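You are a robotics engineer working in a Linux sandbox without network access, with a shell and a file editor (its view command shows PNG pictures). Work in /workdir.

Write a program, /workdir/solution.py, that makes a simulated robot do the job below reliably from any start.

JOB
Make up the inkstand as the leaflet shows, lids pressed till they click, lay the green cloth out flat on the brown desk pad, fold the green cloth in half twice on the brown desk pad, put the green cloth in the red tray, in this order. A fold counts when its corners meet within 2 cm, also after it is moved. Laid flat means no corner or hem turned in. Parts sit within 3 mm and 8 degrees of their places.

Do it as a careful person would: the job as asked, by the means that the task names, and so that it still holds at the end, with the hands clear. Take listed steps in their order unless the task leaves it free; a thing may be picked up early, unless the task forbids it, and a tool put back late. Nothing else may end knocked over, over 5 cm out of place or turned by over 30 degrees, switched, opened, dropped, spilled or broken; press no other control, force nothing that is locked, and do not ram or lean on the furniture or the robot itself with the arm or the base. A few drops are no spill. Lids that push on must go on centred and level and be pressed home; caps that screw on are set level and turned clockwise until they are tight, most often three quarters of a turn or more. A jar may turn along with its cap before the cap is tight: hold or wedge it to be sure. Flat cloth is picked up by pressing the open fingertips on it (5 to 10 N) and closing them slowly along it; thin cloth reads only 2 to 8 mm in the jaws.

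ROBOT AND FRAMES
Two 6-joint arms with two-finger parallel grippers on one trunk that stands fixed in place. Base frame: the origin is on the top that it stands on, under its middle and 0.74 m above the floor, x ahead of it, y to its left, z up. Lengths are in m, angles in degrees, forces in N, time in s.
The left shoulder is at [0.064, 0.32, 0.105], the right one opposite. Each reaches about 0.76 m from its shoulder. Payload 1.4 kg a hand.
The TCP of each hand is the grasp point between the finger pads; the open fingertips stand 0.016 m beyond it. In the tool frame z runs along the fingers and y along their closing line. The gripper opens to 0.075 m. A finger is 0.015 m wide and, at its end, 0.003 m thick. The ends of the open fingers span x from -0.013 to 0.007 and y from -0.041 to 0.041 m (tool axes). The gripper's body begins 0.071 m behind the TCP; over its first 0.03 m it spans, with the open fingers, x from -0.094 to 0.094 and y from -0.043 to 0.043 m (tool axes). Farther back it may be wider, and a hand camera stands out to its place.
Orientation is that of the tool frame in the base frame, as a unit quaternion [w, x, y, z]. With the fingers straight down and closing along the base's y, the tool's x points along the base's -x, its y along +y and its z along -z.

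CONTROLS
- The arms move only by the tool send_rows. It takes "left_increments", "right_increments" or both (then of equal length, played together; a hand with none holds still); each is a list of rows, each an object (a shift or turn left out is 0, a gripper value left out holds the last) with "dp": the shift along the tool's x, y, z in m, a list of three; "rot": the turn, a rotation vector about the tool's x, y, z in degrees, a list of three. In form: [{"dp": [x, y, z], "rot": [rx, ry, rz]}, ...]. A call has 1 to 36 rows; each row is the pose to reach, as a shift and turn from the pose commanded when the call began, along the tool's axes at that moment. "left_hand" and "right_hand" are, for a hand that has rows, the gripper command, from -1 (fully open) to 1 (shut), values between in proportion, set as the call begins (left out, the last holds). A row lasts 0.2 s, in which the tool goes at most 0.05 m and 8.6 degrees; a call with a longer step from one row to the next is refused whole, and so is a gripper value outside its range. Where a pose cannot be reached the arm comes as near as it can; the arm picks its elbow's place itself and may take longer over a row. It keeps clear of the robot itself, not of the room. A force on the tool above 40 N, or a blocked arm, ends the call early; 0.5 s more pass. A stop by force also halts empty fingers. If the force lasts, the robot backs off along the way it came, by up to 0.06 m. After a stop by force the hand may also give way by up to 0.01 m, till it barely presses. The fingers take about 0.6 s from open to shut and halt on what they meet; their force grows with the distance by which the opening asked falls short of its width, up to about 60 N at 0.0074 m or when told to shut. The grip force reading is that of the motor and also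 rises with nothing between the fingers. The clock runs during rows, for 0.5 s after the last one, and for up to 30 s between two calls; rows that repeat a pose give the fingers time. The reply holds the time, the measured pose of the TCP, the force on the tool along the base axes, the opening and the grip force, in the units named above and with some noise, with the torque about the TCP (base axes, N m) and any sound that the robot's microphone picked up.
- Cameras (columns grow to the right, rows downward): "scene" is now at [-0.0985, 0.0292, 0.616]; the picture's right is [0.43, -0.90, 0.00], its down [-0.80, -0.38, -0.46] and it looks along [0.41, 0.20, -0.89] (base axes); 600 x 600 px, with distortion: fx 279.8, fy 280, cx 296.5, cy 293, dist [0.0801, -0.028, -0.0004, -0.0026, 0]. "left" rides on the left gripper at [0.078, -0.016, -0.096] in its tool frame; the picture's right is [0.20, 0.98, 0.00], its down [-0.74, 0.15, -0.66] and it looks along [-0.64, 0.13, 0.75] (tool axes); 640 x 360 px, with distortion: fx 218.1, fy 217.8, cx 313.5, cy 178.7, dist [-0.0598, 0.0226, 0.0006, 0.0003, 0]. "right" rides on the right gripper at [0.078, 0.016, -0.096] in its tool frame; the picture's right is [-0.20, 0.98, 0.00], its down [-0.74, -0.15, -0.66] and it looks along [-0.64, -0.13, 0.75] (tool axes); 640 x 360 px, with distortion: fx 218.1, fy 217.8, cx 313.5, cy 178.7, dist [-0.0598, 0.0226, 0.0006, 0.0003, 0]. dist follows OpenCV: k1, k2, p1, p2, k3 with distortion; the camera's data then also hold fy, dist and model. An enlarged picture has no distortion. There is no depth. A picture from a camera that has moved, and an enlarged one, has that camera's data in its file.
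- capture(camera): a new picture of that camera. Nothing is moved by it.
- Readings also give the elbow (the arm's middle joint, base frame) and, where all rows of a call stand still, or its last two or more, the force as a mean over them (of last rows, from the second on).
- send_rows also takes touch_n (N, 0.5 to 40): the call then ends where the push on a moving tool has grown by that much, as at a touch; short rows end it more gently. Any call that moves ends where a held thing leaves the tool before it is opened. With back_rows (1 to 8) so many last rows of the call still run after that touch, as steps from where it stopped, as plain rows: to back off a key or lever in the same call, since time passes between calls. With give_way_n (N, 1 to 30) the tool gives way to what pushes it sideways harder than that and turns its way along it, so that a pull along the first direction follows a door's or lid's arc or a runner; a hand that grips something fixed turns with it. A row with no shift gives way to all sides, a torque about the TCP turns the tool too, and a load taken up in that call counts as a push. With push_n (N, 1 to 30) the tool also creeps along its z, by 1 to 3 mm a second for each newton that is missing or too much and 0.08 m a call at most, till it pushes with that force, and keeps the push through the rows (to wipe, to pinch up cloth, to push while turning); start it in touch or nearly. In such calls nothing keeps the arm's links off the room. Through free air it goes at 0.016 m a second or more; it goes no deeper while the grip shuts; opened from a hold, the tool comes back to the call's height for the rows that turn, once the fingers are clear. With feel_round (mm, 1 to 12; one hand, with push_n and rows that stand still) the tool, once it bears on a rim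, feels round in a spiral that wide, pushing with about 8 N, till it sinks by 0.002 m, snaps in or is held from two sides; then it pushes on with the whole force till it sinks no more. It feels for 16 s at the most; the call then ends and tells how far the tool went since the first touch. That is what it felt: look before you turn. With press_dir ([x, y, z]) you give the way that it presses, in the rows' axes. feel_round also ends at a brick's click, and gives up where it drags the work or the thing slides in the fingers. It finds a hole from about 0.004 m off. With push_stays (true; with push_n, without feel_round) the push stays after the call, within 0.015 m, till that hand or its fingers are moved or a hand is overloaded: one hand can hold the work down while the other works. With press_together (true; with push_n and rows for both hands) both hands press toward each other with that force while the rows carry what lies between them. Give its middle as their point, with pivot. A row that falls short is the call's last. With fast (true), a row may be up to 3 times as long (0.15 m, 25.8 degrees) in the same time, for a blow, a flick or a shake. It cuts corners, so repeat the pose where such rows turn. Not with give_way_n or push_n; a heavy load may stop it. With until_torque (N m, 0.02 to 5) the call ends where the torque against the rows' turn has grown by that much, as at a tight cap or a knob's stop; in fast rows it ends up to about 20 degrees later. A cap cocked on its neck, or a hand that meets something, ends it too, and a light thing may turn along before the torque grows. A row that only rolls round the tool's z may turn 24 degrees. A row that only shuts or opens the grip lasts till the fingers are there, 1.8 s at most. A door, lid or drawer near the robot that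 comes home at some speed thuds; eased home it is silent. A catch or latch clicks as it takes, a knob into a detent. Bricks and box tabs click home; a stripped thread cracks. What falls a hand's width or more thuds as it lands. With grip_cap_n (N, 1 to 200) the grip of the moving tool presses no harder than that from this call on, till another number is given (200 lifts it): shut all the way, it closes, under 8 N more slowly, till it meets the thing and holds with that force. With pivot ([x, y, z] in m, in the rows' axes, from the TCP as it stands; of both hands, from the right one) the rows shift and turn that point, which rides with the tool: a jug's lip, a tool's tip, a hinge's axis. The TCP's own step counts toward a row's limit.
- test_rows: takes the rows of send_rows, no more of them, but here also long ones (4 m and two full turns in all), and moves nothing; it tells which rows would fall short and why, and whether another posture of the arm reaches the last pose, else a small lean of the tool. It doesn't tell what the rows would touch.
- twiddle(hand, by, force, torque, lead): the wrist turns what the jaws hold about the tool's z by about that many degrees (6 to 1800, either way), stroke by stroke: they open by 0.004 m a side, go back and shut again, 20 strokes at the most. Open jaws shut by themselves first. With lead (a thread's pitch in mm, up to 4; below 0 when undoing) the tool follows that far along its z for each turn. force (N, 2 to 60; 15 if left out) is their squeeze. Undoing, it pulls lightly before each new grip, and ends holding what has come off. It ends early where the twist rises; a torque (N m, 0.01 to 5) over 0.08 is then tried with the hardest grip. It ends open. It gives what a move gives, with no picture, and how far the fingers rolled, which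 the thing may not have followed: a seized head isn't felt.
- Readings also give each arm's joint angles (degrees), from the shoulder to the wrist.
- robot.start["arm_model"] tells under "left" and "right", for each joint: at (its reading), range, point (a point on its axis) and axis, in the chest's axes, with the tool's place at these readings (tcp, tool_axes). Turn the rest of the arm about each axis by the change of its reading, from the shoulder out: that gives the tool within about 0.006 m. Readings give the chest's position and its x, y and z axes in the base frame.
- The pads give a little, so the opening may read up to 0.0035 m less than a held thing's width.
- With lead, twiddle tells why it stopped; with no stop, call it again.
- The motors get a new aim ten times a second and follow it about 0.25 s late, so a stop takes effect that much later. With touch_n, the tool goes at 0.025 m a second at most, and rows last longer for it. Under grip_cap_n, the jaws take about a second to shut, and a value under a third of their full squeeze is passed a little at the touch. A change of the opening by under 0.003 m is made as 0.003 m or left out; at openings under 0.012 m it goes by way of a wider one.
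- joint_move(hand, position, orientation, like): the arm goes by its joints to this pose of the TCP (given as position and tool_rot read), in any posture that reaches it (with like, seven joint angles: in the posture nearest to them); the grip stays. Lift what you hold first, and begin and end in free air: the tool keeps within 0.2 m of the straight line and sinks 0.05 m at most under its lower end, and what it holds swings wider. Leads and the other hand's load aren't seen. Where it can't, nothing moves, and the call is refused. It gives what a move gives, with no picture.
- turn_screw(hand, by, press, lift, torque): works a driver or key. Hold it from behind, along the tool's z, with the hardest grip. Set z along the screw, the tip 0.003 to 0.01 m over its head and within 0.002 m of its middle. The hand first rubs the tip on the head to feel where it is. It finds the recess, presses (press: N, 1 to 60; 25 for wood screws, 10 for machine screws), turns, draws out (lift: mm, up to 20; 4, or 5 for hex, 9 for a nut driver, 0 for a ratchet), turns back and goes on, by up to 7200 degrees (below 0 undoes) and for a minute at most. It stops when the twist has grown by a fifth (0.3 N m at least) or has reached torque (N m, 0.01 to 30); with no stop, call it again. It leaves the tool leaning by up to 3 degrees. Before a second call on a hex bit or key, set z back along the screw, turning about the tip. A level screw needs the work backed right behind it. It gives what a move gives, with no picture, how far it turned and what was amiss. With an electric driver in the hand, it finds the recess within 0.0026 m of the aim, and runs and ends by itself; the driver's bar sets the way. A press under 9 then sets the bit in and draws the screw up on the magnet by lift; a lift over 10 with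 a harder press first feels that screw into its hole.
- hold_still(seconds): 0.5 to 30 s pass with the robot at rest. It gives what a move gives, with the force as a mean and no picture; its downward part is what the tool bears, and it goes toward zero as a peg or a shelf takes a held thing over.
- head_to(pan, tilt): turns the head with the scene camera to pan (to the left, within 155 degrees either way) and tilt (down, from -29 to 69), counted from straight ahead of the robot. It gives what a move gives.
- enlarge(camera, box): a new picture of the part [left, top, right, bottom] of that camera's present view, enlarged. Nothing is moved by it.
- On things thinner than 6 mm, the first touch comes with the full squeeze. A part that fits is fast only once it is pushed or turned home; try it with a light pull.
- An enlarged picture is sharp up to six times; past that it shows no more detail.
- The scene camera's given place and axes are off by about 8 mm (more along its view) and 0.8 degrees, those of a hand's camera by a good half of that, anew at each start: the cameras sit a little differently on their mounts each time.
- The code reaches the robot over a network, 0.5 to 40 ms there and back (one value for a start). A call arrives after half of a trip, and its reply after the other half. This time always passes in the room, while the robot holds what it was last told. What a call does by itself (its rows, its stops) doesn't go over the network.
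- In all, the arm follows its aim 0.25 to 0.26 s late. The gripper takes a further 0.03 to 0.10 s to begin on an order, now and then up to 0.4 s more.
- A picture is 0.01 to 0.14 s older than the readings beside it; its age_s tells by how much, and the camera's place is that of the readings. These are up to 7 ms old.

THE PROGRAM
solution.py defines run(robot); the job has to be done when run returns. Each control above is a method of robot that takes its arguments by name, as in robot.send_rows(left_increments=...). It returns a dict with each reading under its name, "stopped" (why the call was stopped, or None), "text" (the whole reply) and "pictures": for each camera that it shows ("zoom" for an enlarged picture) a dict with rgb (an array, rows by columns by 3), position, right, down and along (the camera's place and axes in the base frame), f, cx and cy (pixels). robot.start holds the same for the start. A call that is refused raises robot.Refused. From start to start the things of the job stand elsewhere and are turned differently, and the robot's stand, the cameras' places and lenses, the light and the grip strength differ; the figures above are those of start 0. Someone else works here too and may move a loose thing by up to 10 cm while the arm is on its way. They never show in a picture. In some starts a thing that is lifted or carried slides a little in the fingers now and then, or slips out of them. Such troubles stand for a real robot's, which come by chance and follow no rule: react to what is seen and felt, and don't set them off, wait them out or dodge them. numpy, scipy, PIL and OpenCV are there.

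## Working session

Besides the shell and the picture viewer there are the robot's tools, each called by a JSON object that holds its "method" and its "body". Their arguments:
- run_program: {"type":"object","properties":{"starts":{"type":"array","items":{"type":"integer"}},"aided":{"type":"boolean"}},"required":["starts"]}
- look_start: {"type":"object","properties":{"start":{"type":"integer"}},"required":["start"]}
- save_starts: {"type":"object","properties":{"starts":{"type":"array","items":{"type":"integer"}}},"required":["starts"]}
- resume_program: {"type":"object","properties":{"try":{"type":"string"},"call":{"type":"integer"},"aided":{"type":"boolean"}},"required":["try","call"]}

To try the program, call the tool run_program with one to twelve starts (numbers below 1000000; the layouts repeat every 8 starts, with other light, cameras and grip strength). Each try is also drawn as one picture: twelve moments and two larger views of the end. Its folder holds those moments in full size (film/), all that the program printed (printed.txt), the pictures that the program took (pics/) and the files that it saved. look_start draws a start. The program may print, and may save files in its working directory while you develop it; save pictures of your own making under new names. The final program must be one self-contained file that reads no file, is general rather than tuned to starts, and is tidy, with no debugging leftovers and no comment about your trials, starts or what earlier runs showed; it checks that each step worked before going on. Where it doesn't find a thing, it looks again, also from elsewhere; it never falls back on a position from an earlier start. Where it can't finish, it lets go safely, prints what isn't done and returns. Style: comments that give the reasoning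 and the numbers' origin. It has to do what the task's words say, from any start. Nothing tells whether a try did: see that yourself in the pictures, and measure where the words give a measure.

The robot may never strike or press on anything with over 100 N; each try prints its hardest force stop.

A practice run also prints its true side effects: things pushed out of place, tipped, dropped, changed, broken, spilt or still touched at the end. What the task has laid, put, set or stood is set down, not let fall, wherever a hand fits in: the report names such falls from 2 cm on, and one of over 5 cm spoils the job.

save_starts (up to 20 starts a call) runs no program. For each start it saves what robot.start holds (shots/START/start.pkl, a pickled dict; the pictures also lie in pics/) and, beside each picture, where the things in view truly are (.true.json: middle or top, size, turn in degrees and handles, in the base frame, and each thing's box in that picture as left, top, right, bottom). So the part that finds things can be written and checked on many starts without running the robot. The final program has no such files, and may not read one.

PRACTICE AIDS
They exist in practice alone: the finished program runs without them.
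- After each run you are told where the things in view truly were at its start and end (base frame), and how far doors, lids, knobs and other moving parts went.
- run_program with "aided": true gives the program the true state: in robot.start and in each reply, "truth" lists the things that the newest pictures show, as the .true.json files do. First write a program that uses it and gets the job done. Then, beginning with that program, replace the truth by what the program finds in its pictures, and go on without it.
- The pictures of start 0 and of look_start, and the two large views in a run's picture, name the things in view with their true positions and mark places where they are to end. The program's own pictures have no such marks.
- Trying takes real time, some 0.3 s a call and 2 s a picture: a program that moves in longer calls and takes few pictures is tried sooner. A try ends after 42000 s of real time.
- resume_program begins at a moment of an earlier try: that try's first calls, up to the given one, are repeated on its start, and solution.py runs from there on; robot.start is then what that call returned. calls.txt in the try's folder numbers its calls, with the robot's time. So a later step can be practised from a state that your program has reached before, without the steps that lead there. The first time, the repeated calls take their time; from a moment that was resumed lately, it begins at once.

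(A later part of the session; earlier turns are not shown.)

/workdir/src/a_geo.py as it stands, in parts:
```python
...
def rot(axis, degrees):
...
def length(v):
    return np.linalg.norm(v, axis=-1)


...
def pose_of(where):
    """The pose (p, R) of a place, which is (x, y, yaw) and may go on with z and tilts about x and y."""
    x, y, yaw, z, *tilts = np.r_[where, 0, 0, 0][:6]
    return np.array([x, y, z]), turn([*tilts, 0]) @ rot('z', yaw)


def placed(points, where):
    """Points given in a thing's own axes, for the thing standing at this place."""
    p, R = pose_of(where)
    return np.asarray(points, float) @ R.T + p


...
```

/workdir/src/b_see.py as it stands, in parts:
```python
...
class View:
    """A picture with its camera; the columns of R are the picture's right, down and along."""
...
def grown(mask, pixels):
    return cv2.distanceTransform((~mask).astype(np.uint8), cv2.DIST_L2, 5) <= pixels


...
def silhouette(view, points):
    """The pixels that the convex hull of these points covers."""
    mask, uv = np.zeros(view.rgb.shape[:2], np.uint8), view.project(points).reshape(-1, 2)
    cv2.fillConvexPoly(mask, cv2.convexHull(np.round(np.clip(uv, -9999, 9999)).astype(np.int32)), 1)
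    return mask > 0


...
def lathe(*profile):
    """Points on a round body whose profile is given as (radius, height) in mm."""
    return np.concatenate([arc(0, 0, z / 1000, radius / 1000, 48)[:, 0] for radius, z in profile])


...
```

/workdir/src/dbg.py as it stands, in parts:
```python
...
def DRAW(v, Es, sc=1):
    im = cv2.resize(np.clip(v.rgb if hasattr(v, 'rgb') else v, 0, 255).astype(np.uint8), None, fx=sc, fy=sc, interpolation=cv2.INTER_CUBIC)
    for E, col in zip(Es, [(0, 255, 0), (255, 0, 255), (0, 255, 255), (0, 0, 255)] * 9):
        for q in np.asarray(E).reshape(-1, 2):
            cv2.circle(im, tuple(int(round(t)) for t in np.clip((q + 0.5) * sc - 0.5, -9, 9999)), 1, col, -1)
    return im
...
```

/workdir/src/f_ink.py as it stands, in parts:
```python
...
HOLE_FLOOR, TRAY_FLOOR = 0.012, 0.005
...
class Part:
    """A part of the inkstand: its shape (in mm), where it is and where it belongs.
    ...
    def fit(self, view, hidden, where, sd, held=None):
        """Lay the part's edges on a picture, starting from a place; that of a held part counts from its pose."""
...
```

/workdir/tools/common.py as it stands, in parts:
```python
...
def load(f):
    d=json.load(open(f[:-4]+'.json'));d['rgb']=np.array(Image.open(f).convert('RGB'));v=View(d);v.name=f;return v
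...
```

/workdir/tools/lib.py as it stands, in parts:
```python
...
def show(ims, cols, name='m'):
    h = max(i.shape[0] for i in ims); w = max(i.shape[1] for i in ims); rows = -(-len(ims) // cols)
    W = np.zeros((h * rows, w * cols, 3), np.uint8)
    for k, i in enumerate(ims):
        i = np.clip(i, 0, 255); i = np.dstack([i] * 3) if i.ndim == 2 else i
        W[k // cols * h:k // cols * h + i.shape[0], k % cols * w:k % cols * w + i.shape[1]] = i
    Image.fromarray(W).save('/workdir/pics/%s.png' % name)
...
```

```bash
cd /workdir && grep -v "learn\|MARK\|survey\|sight" runs/112_start85/log.txt | sed -n '/plan red pen/,/fallen/p' | cut -c1-170 | grep -v "held\|steered\|push\|plan" | head -70
```

```text
[190 318s] PEN seen lean [ 0. -0.] tilt 0
[191 320s] picked red pen 0.0113 err [-2.2  2.7  0. ] tilt 1
[204 336s] PEN red eased [0.9 1.1] tilt 0
[207 339s] PEN red left [-0.1  1. ] tilt 0
[208 339s] placed red pen share 0.98 z 0.0199 [-1.  0.] off [-1.  0.  0.] tilt 0
[211 348s] PEN seen lean [-0. -0.] tilt 0
[212 350s] picked blue pen 0.0113 err [-1.9  2.9 -0.1] tilt 0
[225 367s] PEN blue eased [0.2 1. ] tilt 1
[228 370s] PEN blue left [-0.8  1.1] tilt 3
[229 370s] placed blue pen share 0.83 z 0.0173 [ 0. -1.] off [-0. -1.  0.] tilt 3
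[232 381s] PEN seen lean [0. 0.] tilt 3
[233 383s] picked blue pen 0.0115 err [ 0.4 -1.2  0. ] tilt 2
[247 409s] PEN seen lean [0. 0.] tilt 0
[248 411s] picked red pen 0.0115 err [-0.7 -2.4 -2. ] tilt 0
[263 436s] PEN seen lean [ 0. -0.] tilt 0
[264 438s] picked red pen 0.0113 err [-2.   1.7  0. ] tilt 1
[277 454s] PEN red eased [0.8 1.1] tilt 0
[280 457s] PEN red left [0. 0.] tilt 0
[281 457s] placed red pen share 0.98 z 0.0202 [-2.  0.] off [0. 1. 0.] tilt 0
[284 466s] PEN seen lean [-5.1  1.1] tilt 4
[285 468s] picked blue pen 0.0113 err [-1.7  3.5 -0.3] tilt 4
[299 486s] PEN blue eased [ 1.  -0.2] tilt 2
[302 490s] PEN blue left [0. 0.] tilt 0
[303 490s] placed blue pen share 0.79 z 0.0195 [-0.  1.] off [1. 1. 0.] tilt 0
[305 496s] PEN seen lean [0. 0.] tilt 0
[306 498s] picked blue pen 0.0113 err [ 0.8 -2.9  0. ] tilt 1
[313 524s]    >> send_rows ['the left tool went since the first touch: [-0.0003, -0.0035, -0.0008]']
[318 537s] PEN seen lean [0. 0.] tilt 0
[319 539s] picked red pen 0.0113 err [-0.1 -2.1  0. ] tilt 1
[327 567s]    >> send_rows ['the left tool went since the first touch: [-0.0021, 0.0039, -0.0001]']
[333 579s] PEN seen lean [-0.1  4.4] tilt 4
[334 581s] picked red pen 0.0113 err [-1.4  1.8 -0.2] tilt 1
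[347 597s] PEN red eased [0.8 1.1] tilt 1
[350 601s] PEN red left [-1.3  1.8] tilt 3
[351 601s] placed red pen share 0.98 z 0.0195 [ 1. -2.] off [-1. -1.  0.] tilt 3
[353 605s] unseen [([0.322, 0.346, 0.006], 90), ([0.106, 0.634, 0.079], 3)]
[371 638s] fallen blue pen [(1.0, array([ 0.3061,  0.3474,  0.0074, 23.1617,  7.8281])), (1.85, array([  0.3113,   0.3467,   0.004 , 196.283 ,   0.48  ]))]
```

View /workdir/runs/112_start85/film.png

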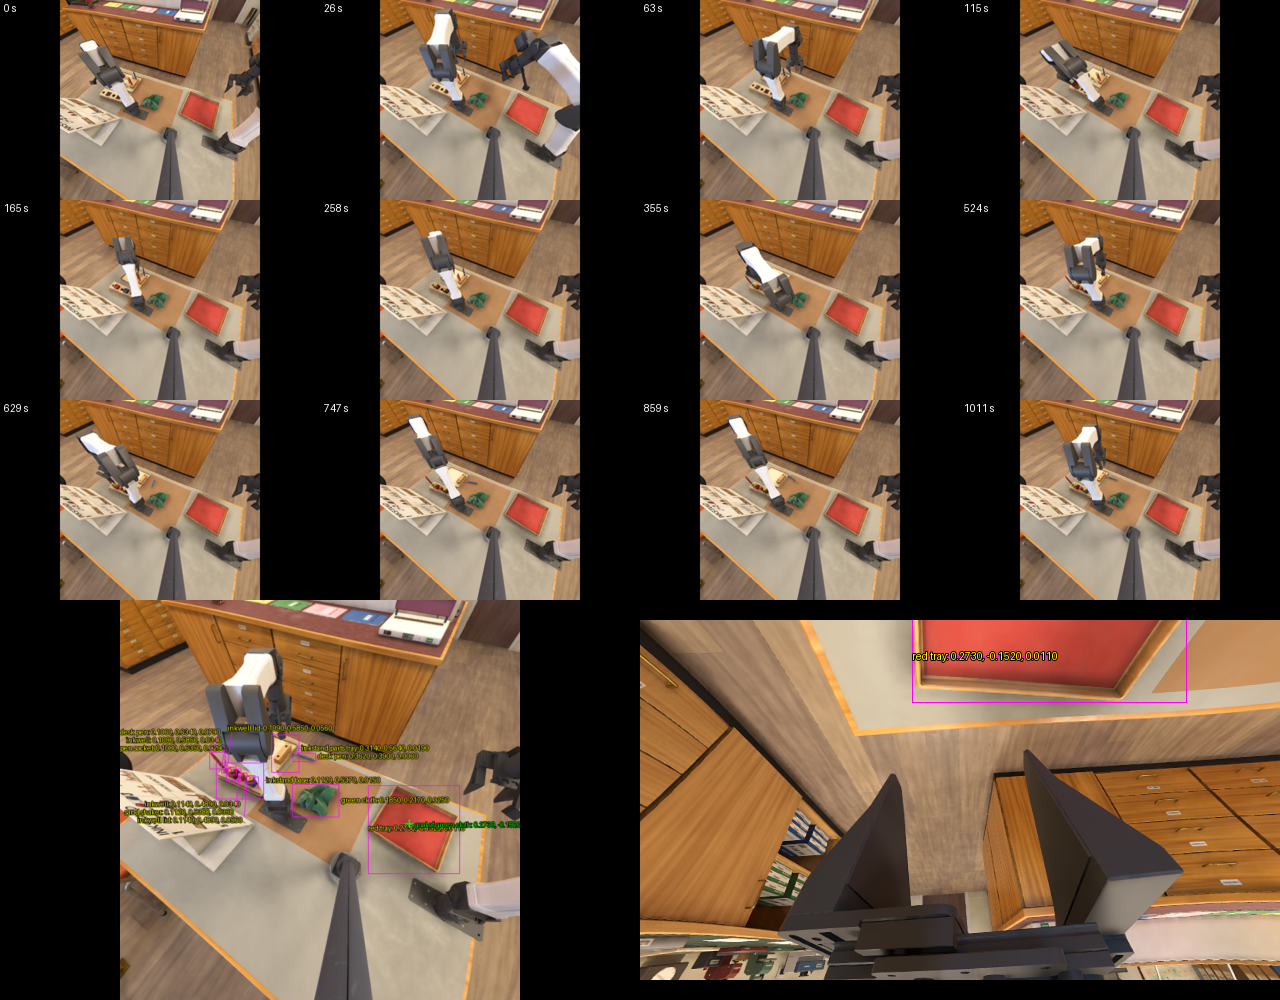

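```bash
cd /workdir && ls runs/112_start84/pics | grep png | sed -n '28,50p' | tr '\n' ' '; sed -n '100,116p' runs/112_start84/calls.txt | cut -c1-100
```

```text
066_left.png 068_left.png 071_left.png 073_left.png 076_left.png 082_left.png 085_zoom.png 094_left.png 097_left.png 103_left.png 105_zoom.png 115_left.png 117_left.png 123_left.png 128_left.png 130_left.png 136_left.png 138_zoom.png 144_left.png 149_zoom.png 156_left.png 161_zoom.png 167_left.png 100 162.7 s send_rows
101 162.7 s capture
102 164.0 s send_rows
103 166.1 s send_rows
104 168.7 s send_rows
105 168.7 s capture
106 173.7 s send_rows
107 173.7 s capture
108 176.8 s send_rows
109 178.7 s send_rows
110 180.9 s send_rows
111 183.0 s send_rows
112 183.0 s capture
113 184.2 s send_rows
114 184.2 s enlarge
115 186.0 s send_rows
116 187.3 s send_rows
```

```bash
cd /workdir && grep -n "capture\|enlarge" runs/112_start84/calls.txt | awk '{print NR-1, $0}' | sed -n '30,46p' | tr '\n' ';'; ls runs/112_start84/pics | grep png | tr '\n' ' ' | cut -c1-900; python3 - <<'E'
from PIL import Image
a=Image.open('runs/112_start84/d021_survey.jpg'); b=Image.open('runs/112_start84/pics/130_left.png').convert('RGB'); c=Image.open('runs/112_start84/pics/138_zoom.png').convert('RGB'); d=Image.open('runs/112_start84/pics/117_left.png').convert('RGB')
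m=Image.new('RGB',(1280,720))
for i,im in enumerate([a,b,c,d]): m.paste(im,(i%2*640,i//2*360))
m.save('pics/m.png')
E
```

```text
29 67:67 110.6 s capture;30 69:69 112.2 s enlarge;31 77:77 123.7 s capture;32 79:79 126.0 s capture;33 84:84 136.4 s capture;34 86:86 138.0 s enlarge;35 94:94 149.7 s capture;36 96:96 154.4 s capture;37 101:101 162.7 s capture;38 105:105 168.7 s capture;39 107:107 173.7 s capture;40 112:112 183.0 s capture;41 114:114 184.2 s enlarge;42 119:119 190.4 s capture;43 123:123 210.3 s enlarge;44 129:129 218.4 s capture;45 133:133 238.4 s enlarge;000_left.png 000_right.png 000_scene.png 002_scene.png 003_scene.png 004_zoom.png 009_scene.png 010_scene.png 011_zoom.png 015_zoom.png 017_zoom.png 021_right.png 023_right.png 025_right.png 028_right.png 030_right.png 033_right.png 038_zoom.png 040_zoom.png 044_left.png 047_left.png 049_left.png 052_left.png 054_left.png 058_left.png 061_left.png 063_left.png 066_left.png 068_left.png 071_left.png 073_left.png 076_left.png 082_left.png 085_zoom.png 094_left.png 097_left.png 103_left.png 105_zoom.png 115_left.png 117_left.png 123_left.png 128_left.png 130_left.png 136_left.png 138_zoom.png 144_left.png 149_zoom.png 156_left.png 161_zoom.png 167_left.png 171_left.png 181_left.png 183_left.png 189_left.png 191_zoom.png 196_left.png 201_zoom.png 207_left.png 212_zoom.png 218_left.png 222_left.png 231_left.png 234_left.png 239_left.png 241_zoom.png 246_left.png 251_zoom.png 256_left.png 261_
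```

View /workdir/pics/m.png

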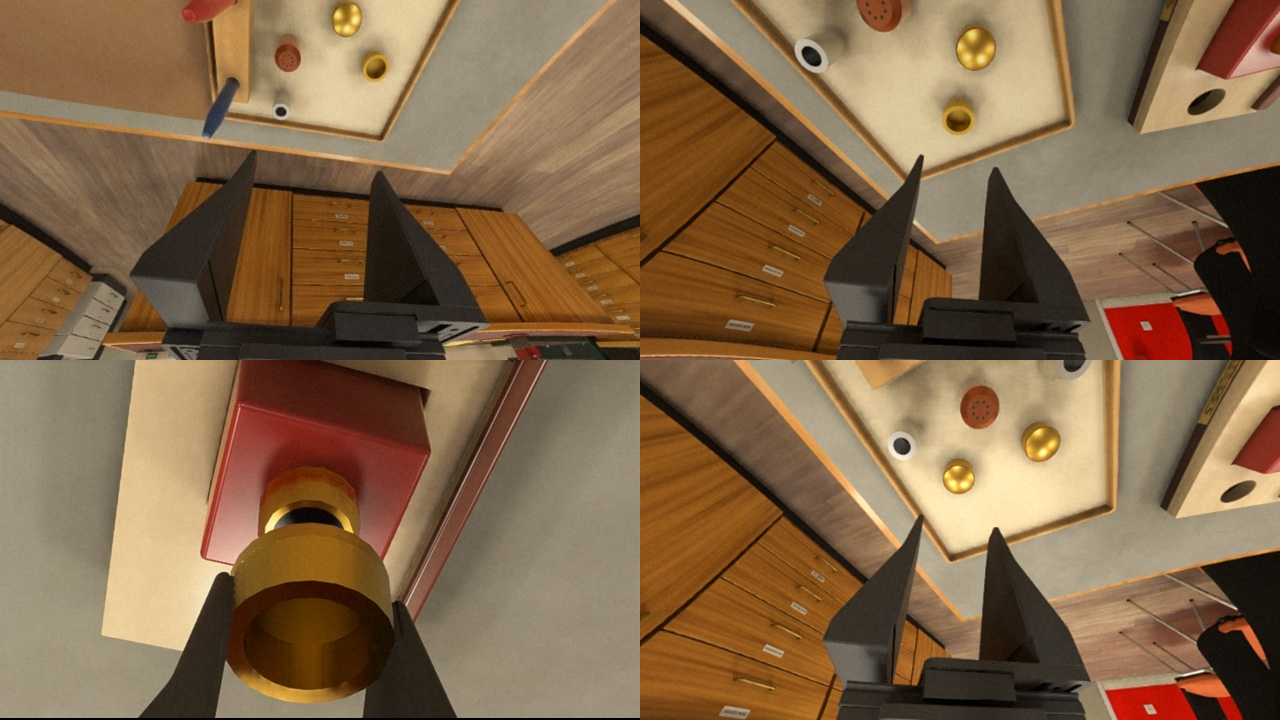

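```bash
cd /workdir && cat > /tmp/pl.py <<'E'
exec(open('/workdir/tools/lib.py').read())
ims=[]; E=[]
for f in sorted(glob.glob('/workdir/runs/112_*/pen?.pkl')):
    d=pickle.load(open(f,'rb')); v=View.__new__(View); v.__dict__=d['view']; v.rgb=v.rgb.astype(np.float32); h=d['hidden'].astype(np.float32)
    so=Part('socket','steel',0); pen=Part('pen',d['colour'],0,so); seat=d['seat']
    cover=np.maximum(h, grown(silhouette(v, placed(np.r_[pen.body, lathe((5,26))], seat+[0,0,0,pen.home,0,0])),3))
    s=so.fit(v,cover,seat+[0,0,0,HOLE_FLOOR,0,0],[0.001,0.001,0.7,0.0005,0.2,0.2])
    B=rot('z',d['yaw']); t=((np.array(d['pen']['centre'])-d['socket']['centre'])*1000@B)[:2]
    out=''; row=[]
    for col in (d['colour'],'glossy'):
        pen.edges=[(col,pen.body)]
        w=np.r_[s.x[:3], s.x[3]+pen.home-HOLE_FLOOR,0,0]
        p=pen.fit(v,h,w,[0.0007,0.0007,1,0.0003,2.5,2.5])
        m=((placed([0,0,0.061],p.x)-placed([0,0,0.017],s.x))*1000@B)[:2]; lean=np.degrees(pose_of(p.x)[1][:,2]@B)[:2]
        out+=' | %s lean %.1f sh %.2f'%(m.round(1),length(lean),p.share); row+=[*(m-t), length(lean)-d['pen']['tilt']]
    E.append(row)
    print(f[-12:-4],d['colour'][0],t.round(1),d['pen']['tilt'],'so %.2f'%s.share,out)
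    ims.append(DRAW(v,[x.outline(x.x)[:,0][k] for x in (p,s) for k in (x.found,~x.found)])[:,160:480])
print(np.mean(E,0),np.std(E,0))
show(ims[::2][:4]+ims[1::2][:12:3],4)
E
python3 /tmp/pl.py
```

```text
t74/pen1 r [0.5 3.1] 3 so 0.78  | [0.1 1.6] lean 2.1 sh 0.71 | [-0.4  1.5] lean 2.5 sh 0.71
t74/pen2 b [-2.  -0.9] 3 so 0.78  | [-3.2 -1.6] lean 2.5 sh 0.46 | [-3.5 -1.7] lean 2.6 sh 0.73
t74/pen3 b [-4.   1.1] 5 so 0.79  | [-4.7  0.6] lean 4.5 sh 0.40 | [-4.8  0.2] lean 4.4 sh 0.75
t74/pen4 r [-2.7 -2.4] 4 so 0.83  | [-3.1 -2.4] lean 3.2 sh 0.67 | [-3.3 -2.4] lean 3.6 sh 0.73
t74/pen5 b [-0. -1.] 0 so 0.78  | [-0.5 -1.2] lean 1.0 sh 0.38 | [-2.1 -1.5] lean 1.1 sh 0.69
t74/pen6 r [-3.  -0.5] 4 so 0.74  | [-4.  -0.5] lean 2.7 sh 0.92 | [-4.3 -0.6] lean 2.7 sh 0.79
t74/pen7 b [-2.  -0.9] 2 so 0.71  | [-3.  -1.2] lean 1.7 sh 0.50 | [-3.2 -1.3] lean 2.0 sh 0.69
t79/pen1 r [ 0.2 -1. ] 1 so 0.81  | [-0.6 -1. ] lean 0.4 sh 0.83 | [-1.2 -1. ] lean 0.4 sh 0.81
t79/pen2 b [-0.1 -1. ] 0 so 0.84  | [-0.5 -0.6] lean 1.0 sh 0.65 | [-1.1 -1.1] lean 0.9 sh 0.83
t79/pen3 r [0. 0.] 1 so 0.81  | [-3.2 -0.4] lean 1.7 sh 0.67 | [-2.  -0.2] lean 0.9 sh 0.94
t79/pen4 b [0. 0.] 0 so 0.91  | [-0.2  0.7] lean 1.1 sh 0.71 | [-1.7 -0.1] lean 0.9 sh 0.81
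t79/pen5 r [0.8 1.1] 0 so 0.81  | [-0.1  0.3] lean 0.8 sh 0.92 | [-1.   0.1] lean 1.0 sh 0.81
t79/pen6 b [-1.1 -0.9] 1 so 0.83  | [-1.1 -0.7] lean 1.3 sh 0.60 | [-2.9 -1.3] lean 1.4 sh 0.69
t80/pen1 r [ 0.1 -1. ] 0 so 0.83  | [-1.1 -1.1] lean 1.7 sh 0.65 | [-1.4 -1.1] lean 1.6 sh 0.77
t80/pen2 b [ 0.9 -1.1] 0 so 0.77  | [-0.  -0.7] lean 0.4 sh 0.40 | [-0.6 -1. ] lean 0.8 sh 0.83
t80/pen3 r [-0.1  1. ] 1 so 0.82  | [-1.9 -0.3] lean 1.9 sh 0.69 | [-2.8 -0.4] lean 1.0 sh 0.62
t80/pen4 b [-0.1 -1. ] 0 so 0.77  | [-0.  -0.7] lean 0.5 sh 0.46 | [-0.6 -1.1] lean 0.9 sh 0.69
t80/pen5 r [0. 0.] 0 so 0.77  | [-1.5 -0.9] lean 1.4 sh 0.65 | [-1.5 -0.9] lean 1.2 sh 0.73
t80/pen6 b [2.3 1.7] 3 so 0.75  | [2.  1.6] lean 2.8 sh 0.65 | [0.1 0.8] lean 2.1 sh 0.83
t85/pen1 r [-0.1  1. ] 0 so 0.76  | [-0.2  0.3] lean 0.9 sh 0.98 | [-1.1  0.1] lean 1.1 sh 0.83
t85/pen2 b [-0.8  1.1] 3 so 0.75  | [-1.6  1.6] lean 1.4 sh 0.73 | [-3.3  0.6] lean 2.2 sh 0.83
t85/pen3 r [0. 0.] 0 so 0.79  | [ 0.1 -0.1] lean 0.9 sh 0.96 | [-1.3 -0.4] lean 1.8 sh 0.77
t85/pen4 b [0. 0.] 0 so 0.79  | [0.2 0. ] lean 0.5 sh 0.62 | [-1.2 -0.8] lean 1.6 sh 0.83
t85/pen5 r [-1.3  1.8] 3 so 0.76  | [-2.4  1. ] lean 2.0 sh 0.85 | [-2.9  0.8] lean 2.0 sh 0.79
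[-0.7514 -0.2473  0.1868 -1.4764 -0.5411  0.2896] [0.7196 0.561  0.8844 0.5407 0.4603 0.9105]
```

```bash
cd /workdir && cat > /tmp/pl.py <<'E'
exec(open('/workdir/tools/lib.py').read())
ims=[]; E=[]
for f in sorted(glob.glob('/workdir/runs/112_*/pen?.pkl')):
    d=pickle.load(open(f,'rb')); v=View.__new__(View); v.__dict__=d['view']; v.rgb=v.rgb.astype(np.float32); h=d['hidden'].astype(np.float32)
    so=Part('socket','steel',0); pen=Part('pen',d['colour'],0,so); seat=d['seat']
    cover=np.maximum(h, grown(silhouette(v, placed(np.r_[pen.body, lathe((5,26))], seat+[0,0,0,pen.home,0,0])),3))
    s=so.fit(v,cover,seat+[0,0,0,HOLE_FLOOR,0,0],[0.001,0.001,0.7,0.0005,0.2,0.2])
    B=rot('z',d['yaw']); t=((np.array(d['pen']['centre'])-d['socket']['centre'])*1000@B)[:2]
    out=''; row=[]
    pen.edges=[('glossy',pen.body)]
    for sd in ([0.0002,0.0002,1,0.0002,2.5,2.5],[0.0003,0.0003,1,0.002,2.5,2.5]):
        w=np.r_[s.x[:3], s.x[3]+pen.home-HOLE_FLOOR,0,0]
        p=pen.fit(v,h,w,sd)
        m=((placed([0,0,0.061],p.x)-placed([0,0,0.034],s.x))*1000@B)[:2]; lean=np.degrees(pose_of(p.x)[1][:,2]@B)[:2]
        out+=' | %s %.1f lean %.1f sh %.2f dz %.1f'%(m.round(1),length(m),length(lean),p.share,(p.x[3]-w[3])*1000); row+=[*(m-t), length(lean)-d['pen']['tilt']]
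    E.append(row)
    print(f[-12:-4],d['colour'][0],t.round(1),'%.1f'%length(t),d['pen']['tilt'],out, s.x[4:].round(1))
    ims.append(DRAW(v,[x.outline(x.x)[:,0][k] for x in (p,s) for k in (x.found,~x.found)])[:,160:480])
print(np.mean(E,0),np.std(E,0))
show(ims[::2][:4]+ims[1::2][:12:3],4)
E
python3 /tmp/pl.py
```

```text
t74/pen1 r [0.5 3.1] 3.2 3  | [0.3 1.8] 1.8 lean 2.0 sh 0.65 dz 0.1 | [-1.3  1.4] 1.9 lean 1.8 sh 0.88 dz 3.8 [0.1 0.2]
t74/pen2 b [-2.  -0.9] 2.2 3  | [-3.4 -1.6] 3.8 lean 3.5 sh 0.62 dz 0.0 | [-3.7 -1.7] 4.1 lean 3.6 sh 0.71 dz 1.6 [0.  0.4]
t74/pen3 b [-4.   1.1] 4.1 5  | [-4.7  0.4] 4.7 lean 4.4 sh 0.71 dz 0.1 | [-5.7  0.1] 5.7 lean 5.0 sh 0.77 dz 2.0 [-0.1  0.1]
t74/pen4 r [-2.7 -2.4] 3.6 4  | [-2.7 -2.4] 3.6 lean 3.5 sh 0.67 dz 0.0 | [-4.  -2.6] 4.8 lean 4.5 sh 0.81 dz 3.7 [0.1 0.2]
t74/pen5 b [-0. -1.] 1.0 0  | [-1.2 -1.3] 1.8 lean 1.5 sh 0.65 dz -0.0 | [-1.6 -1.3] 2.0 lean 1.8 sh 0.48 dz -1.7 [0.1 0.4]
t74/pen6 r [-3.  -0.5] 3.0 4  | [-3.7 -0.4] 3.8 lean 3.4 sh 0.77 dz 0.1 | [-4.5 -0.6] 4.6 lean 4.1 sh 0.85 dz 1.9 [0.  0.1]
t74/pen7 b [-2.  -0.9] 2.2 2  | [-2.6 -1.2] 2.8 lean 2.5 sh 0.67 dz 0.1 | [-3.3 -1.3] 3.5 lean 3.1 sh 0.67 dz 1.6 [-0.1  0.2]
t79/pen1 r [ 0.2 -1. ] 1.0 1  | [-0.3 -0.7] 0.8 lean 0.4 sh 0.77 dz 0.1 | [-1.4 -0.9] 1.7 lean 1.1 sh 0.83 dz 2.1 [0.1 0.2]
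t79/pen2 b [-0.1 -1. ] 1.0 0  | [-2.5 -1.2] 2.7 lean 2.6 sh 0.65 dz -0.0 | [-1.7 -1.1] 2.1 lean 1.7 sh 0.75 dz 0.2 [0.1 0.2]
t79/pen3 r [0. 0.] 0.0 1  | [-0.6  0. ] 0.6 lean 0.6 sh 0.96 dz 0.2 | [-1.8 -0.1] 1.8 lean 1.4 sh 0.96 dz 2.1 [0.1 0.2]
t79/pen4 b [0. 0.] 0.0 0  | [-0.9  0.1] 0.9 lean 0.7 sh 0.81 dz 0.1 | [-2. -0.] 2.0 lean 1.4 sh 0.75 dz 1.7 [0.  0.2]
t79/pen5 r [0.8 1.1] 1.4 0  | [-0.1  0.3] 0.3 lean 0.1 sh 0.75 dz 0.1 | [-1.3  0.1] 1.3 lean 1.2 sh 0.85 dz 3.0 [0.2 0.1]
t79/pen6 b [-1.1 -0.9] 1.4 1  | [-1.1 -1.2] 1.6 lean 1.4 sh 0.69 dz 0.1 | [-2.1 -1.2] 2.4 lean 2.0 sh 0.60 dz -1.7 [0.2 0.1]
t80/pen1 r [ 0.1 -1. ] 1.0 0  | [-0.  -0.9] 0.9 lean 0.9 sh 0.81 dz 0.1 | [-1.2 -1.1] 1.6 lean 1.5 sh 0.85 dz 2.7 [0.1 0.1]
t80/pen2 b [ 0.9 -1.1] 1.4 0  | [ 0.1 -0.8] 0.8 lean 0.3 sh 0.79 dz 0.1 | [-1.5 -1. ] 1.8 lean 1.2 sh 0.85 dz 2.5 [-0.1  0.2]
t80/pen3 r [-0.1  1. ] 1.0 1  | [-0.9 -0.2] 0.9 lean 0.8 sh 0.79 dz 0.1 | [-1.6 -0.2] 1.6 lean 1.2 sh 0.58 dz -1.4 [0.1 0.1]
t80/pen4 b [-0.1 -1. ] 1.0 0  | [ 0.1 -0.9] 0.9 lean 0.5 sh 0.67 dz 0.1 | [-1.5 -1.1] 1.8 lean 1.1 sh 0.85 dz 2.7 [-0.1  0.1]
t80/pen5 r [0. 0.] 0.0 0  | [-0.2 -0.6] 0.7 lean 0.5 sh 0.83 dz 0.0 | [-1.  -0.8] 1.3 lean 0.6 sh 0.90 dz 1.4 [0.1 0.1]
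t80/pen6 b [2.3 1.7] 2.8 3  | [0.7 1. ] 1.2 lean 1.5 sh 0.79 dz 0.1 | [0.3 0.9] 1.0 lean 1.5 sh 0.85 dz 0.7 [-0.1  0.1]
t85/pen1 r [-0.1  1. ] 1.0 0  | [-0.1  0.3] 0.3 lean 0.3 sh 0.77 dz 0.1 | [-1.   0.1] 1.0 lean 0.6 sh 0.81 dz 1.7 [0.1 0.2]
t85/pen2 b [-0.8  1.1] 1.4 3  | [-1.9  1.2] 2.2 lean 2.0 sh 0.83 dz 0.0 | [-2.5  1. ] 2.7 lean 2.2 sh 0.88 dz 0.9 [-0.2  0.3]
t85/pen3 r [0. 0.] 0.0 0  | [ 0.  -0.1] 0.1 lean 0.5 sh 0.75 dz 0.0 | [-0.8 -0.3] 0.8 lean 0.6 sh 0.81 dz 1.5 [0.1 0.1]
t85/pen4 b [0. 0.] 0.0 0  | [ 0.  -0.4] 0.4 lean 0.3 sh 0.83 dz 0.0 | [-0.8 -0.5] 1.0 lean 0.4 sh 0.83 dz -0.2 [-0.2  0.3]
t85/pen5 r [-1.3  1.8] 2.2 3  | [-2.1  1.2] 2.4 lean 2.2 sh 0.85 dz 0.1 | [-3.1  0.9] 3.3 lean 2.9 sh 0.88 dz 2.2 [0.1 0.3]
[-0.6328 -0.3303  0.1038 -1.5343 -0.4836  0.521 ] [0.5982 0.4413 0.8657 0.4137 0.4623 0.8263]
```

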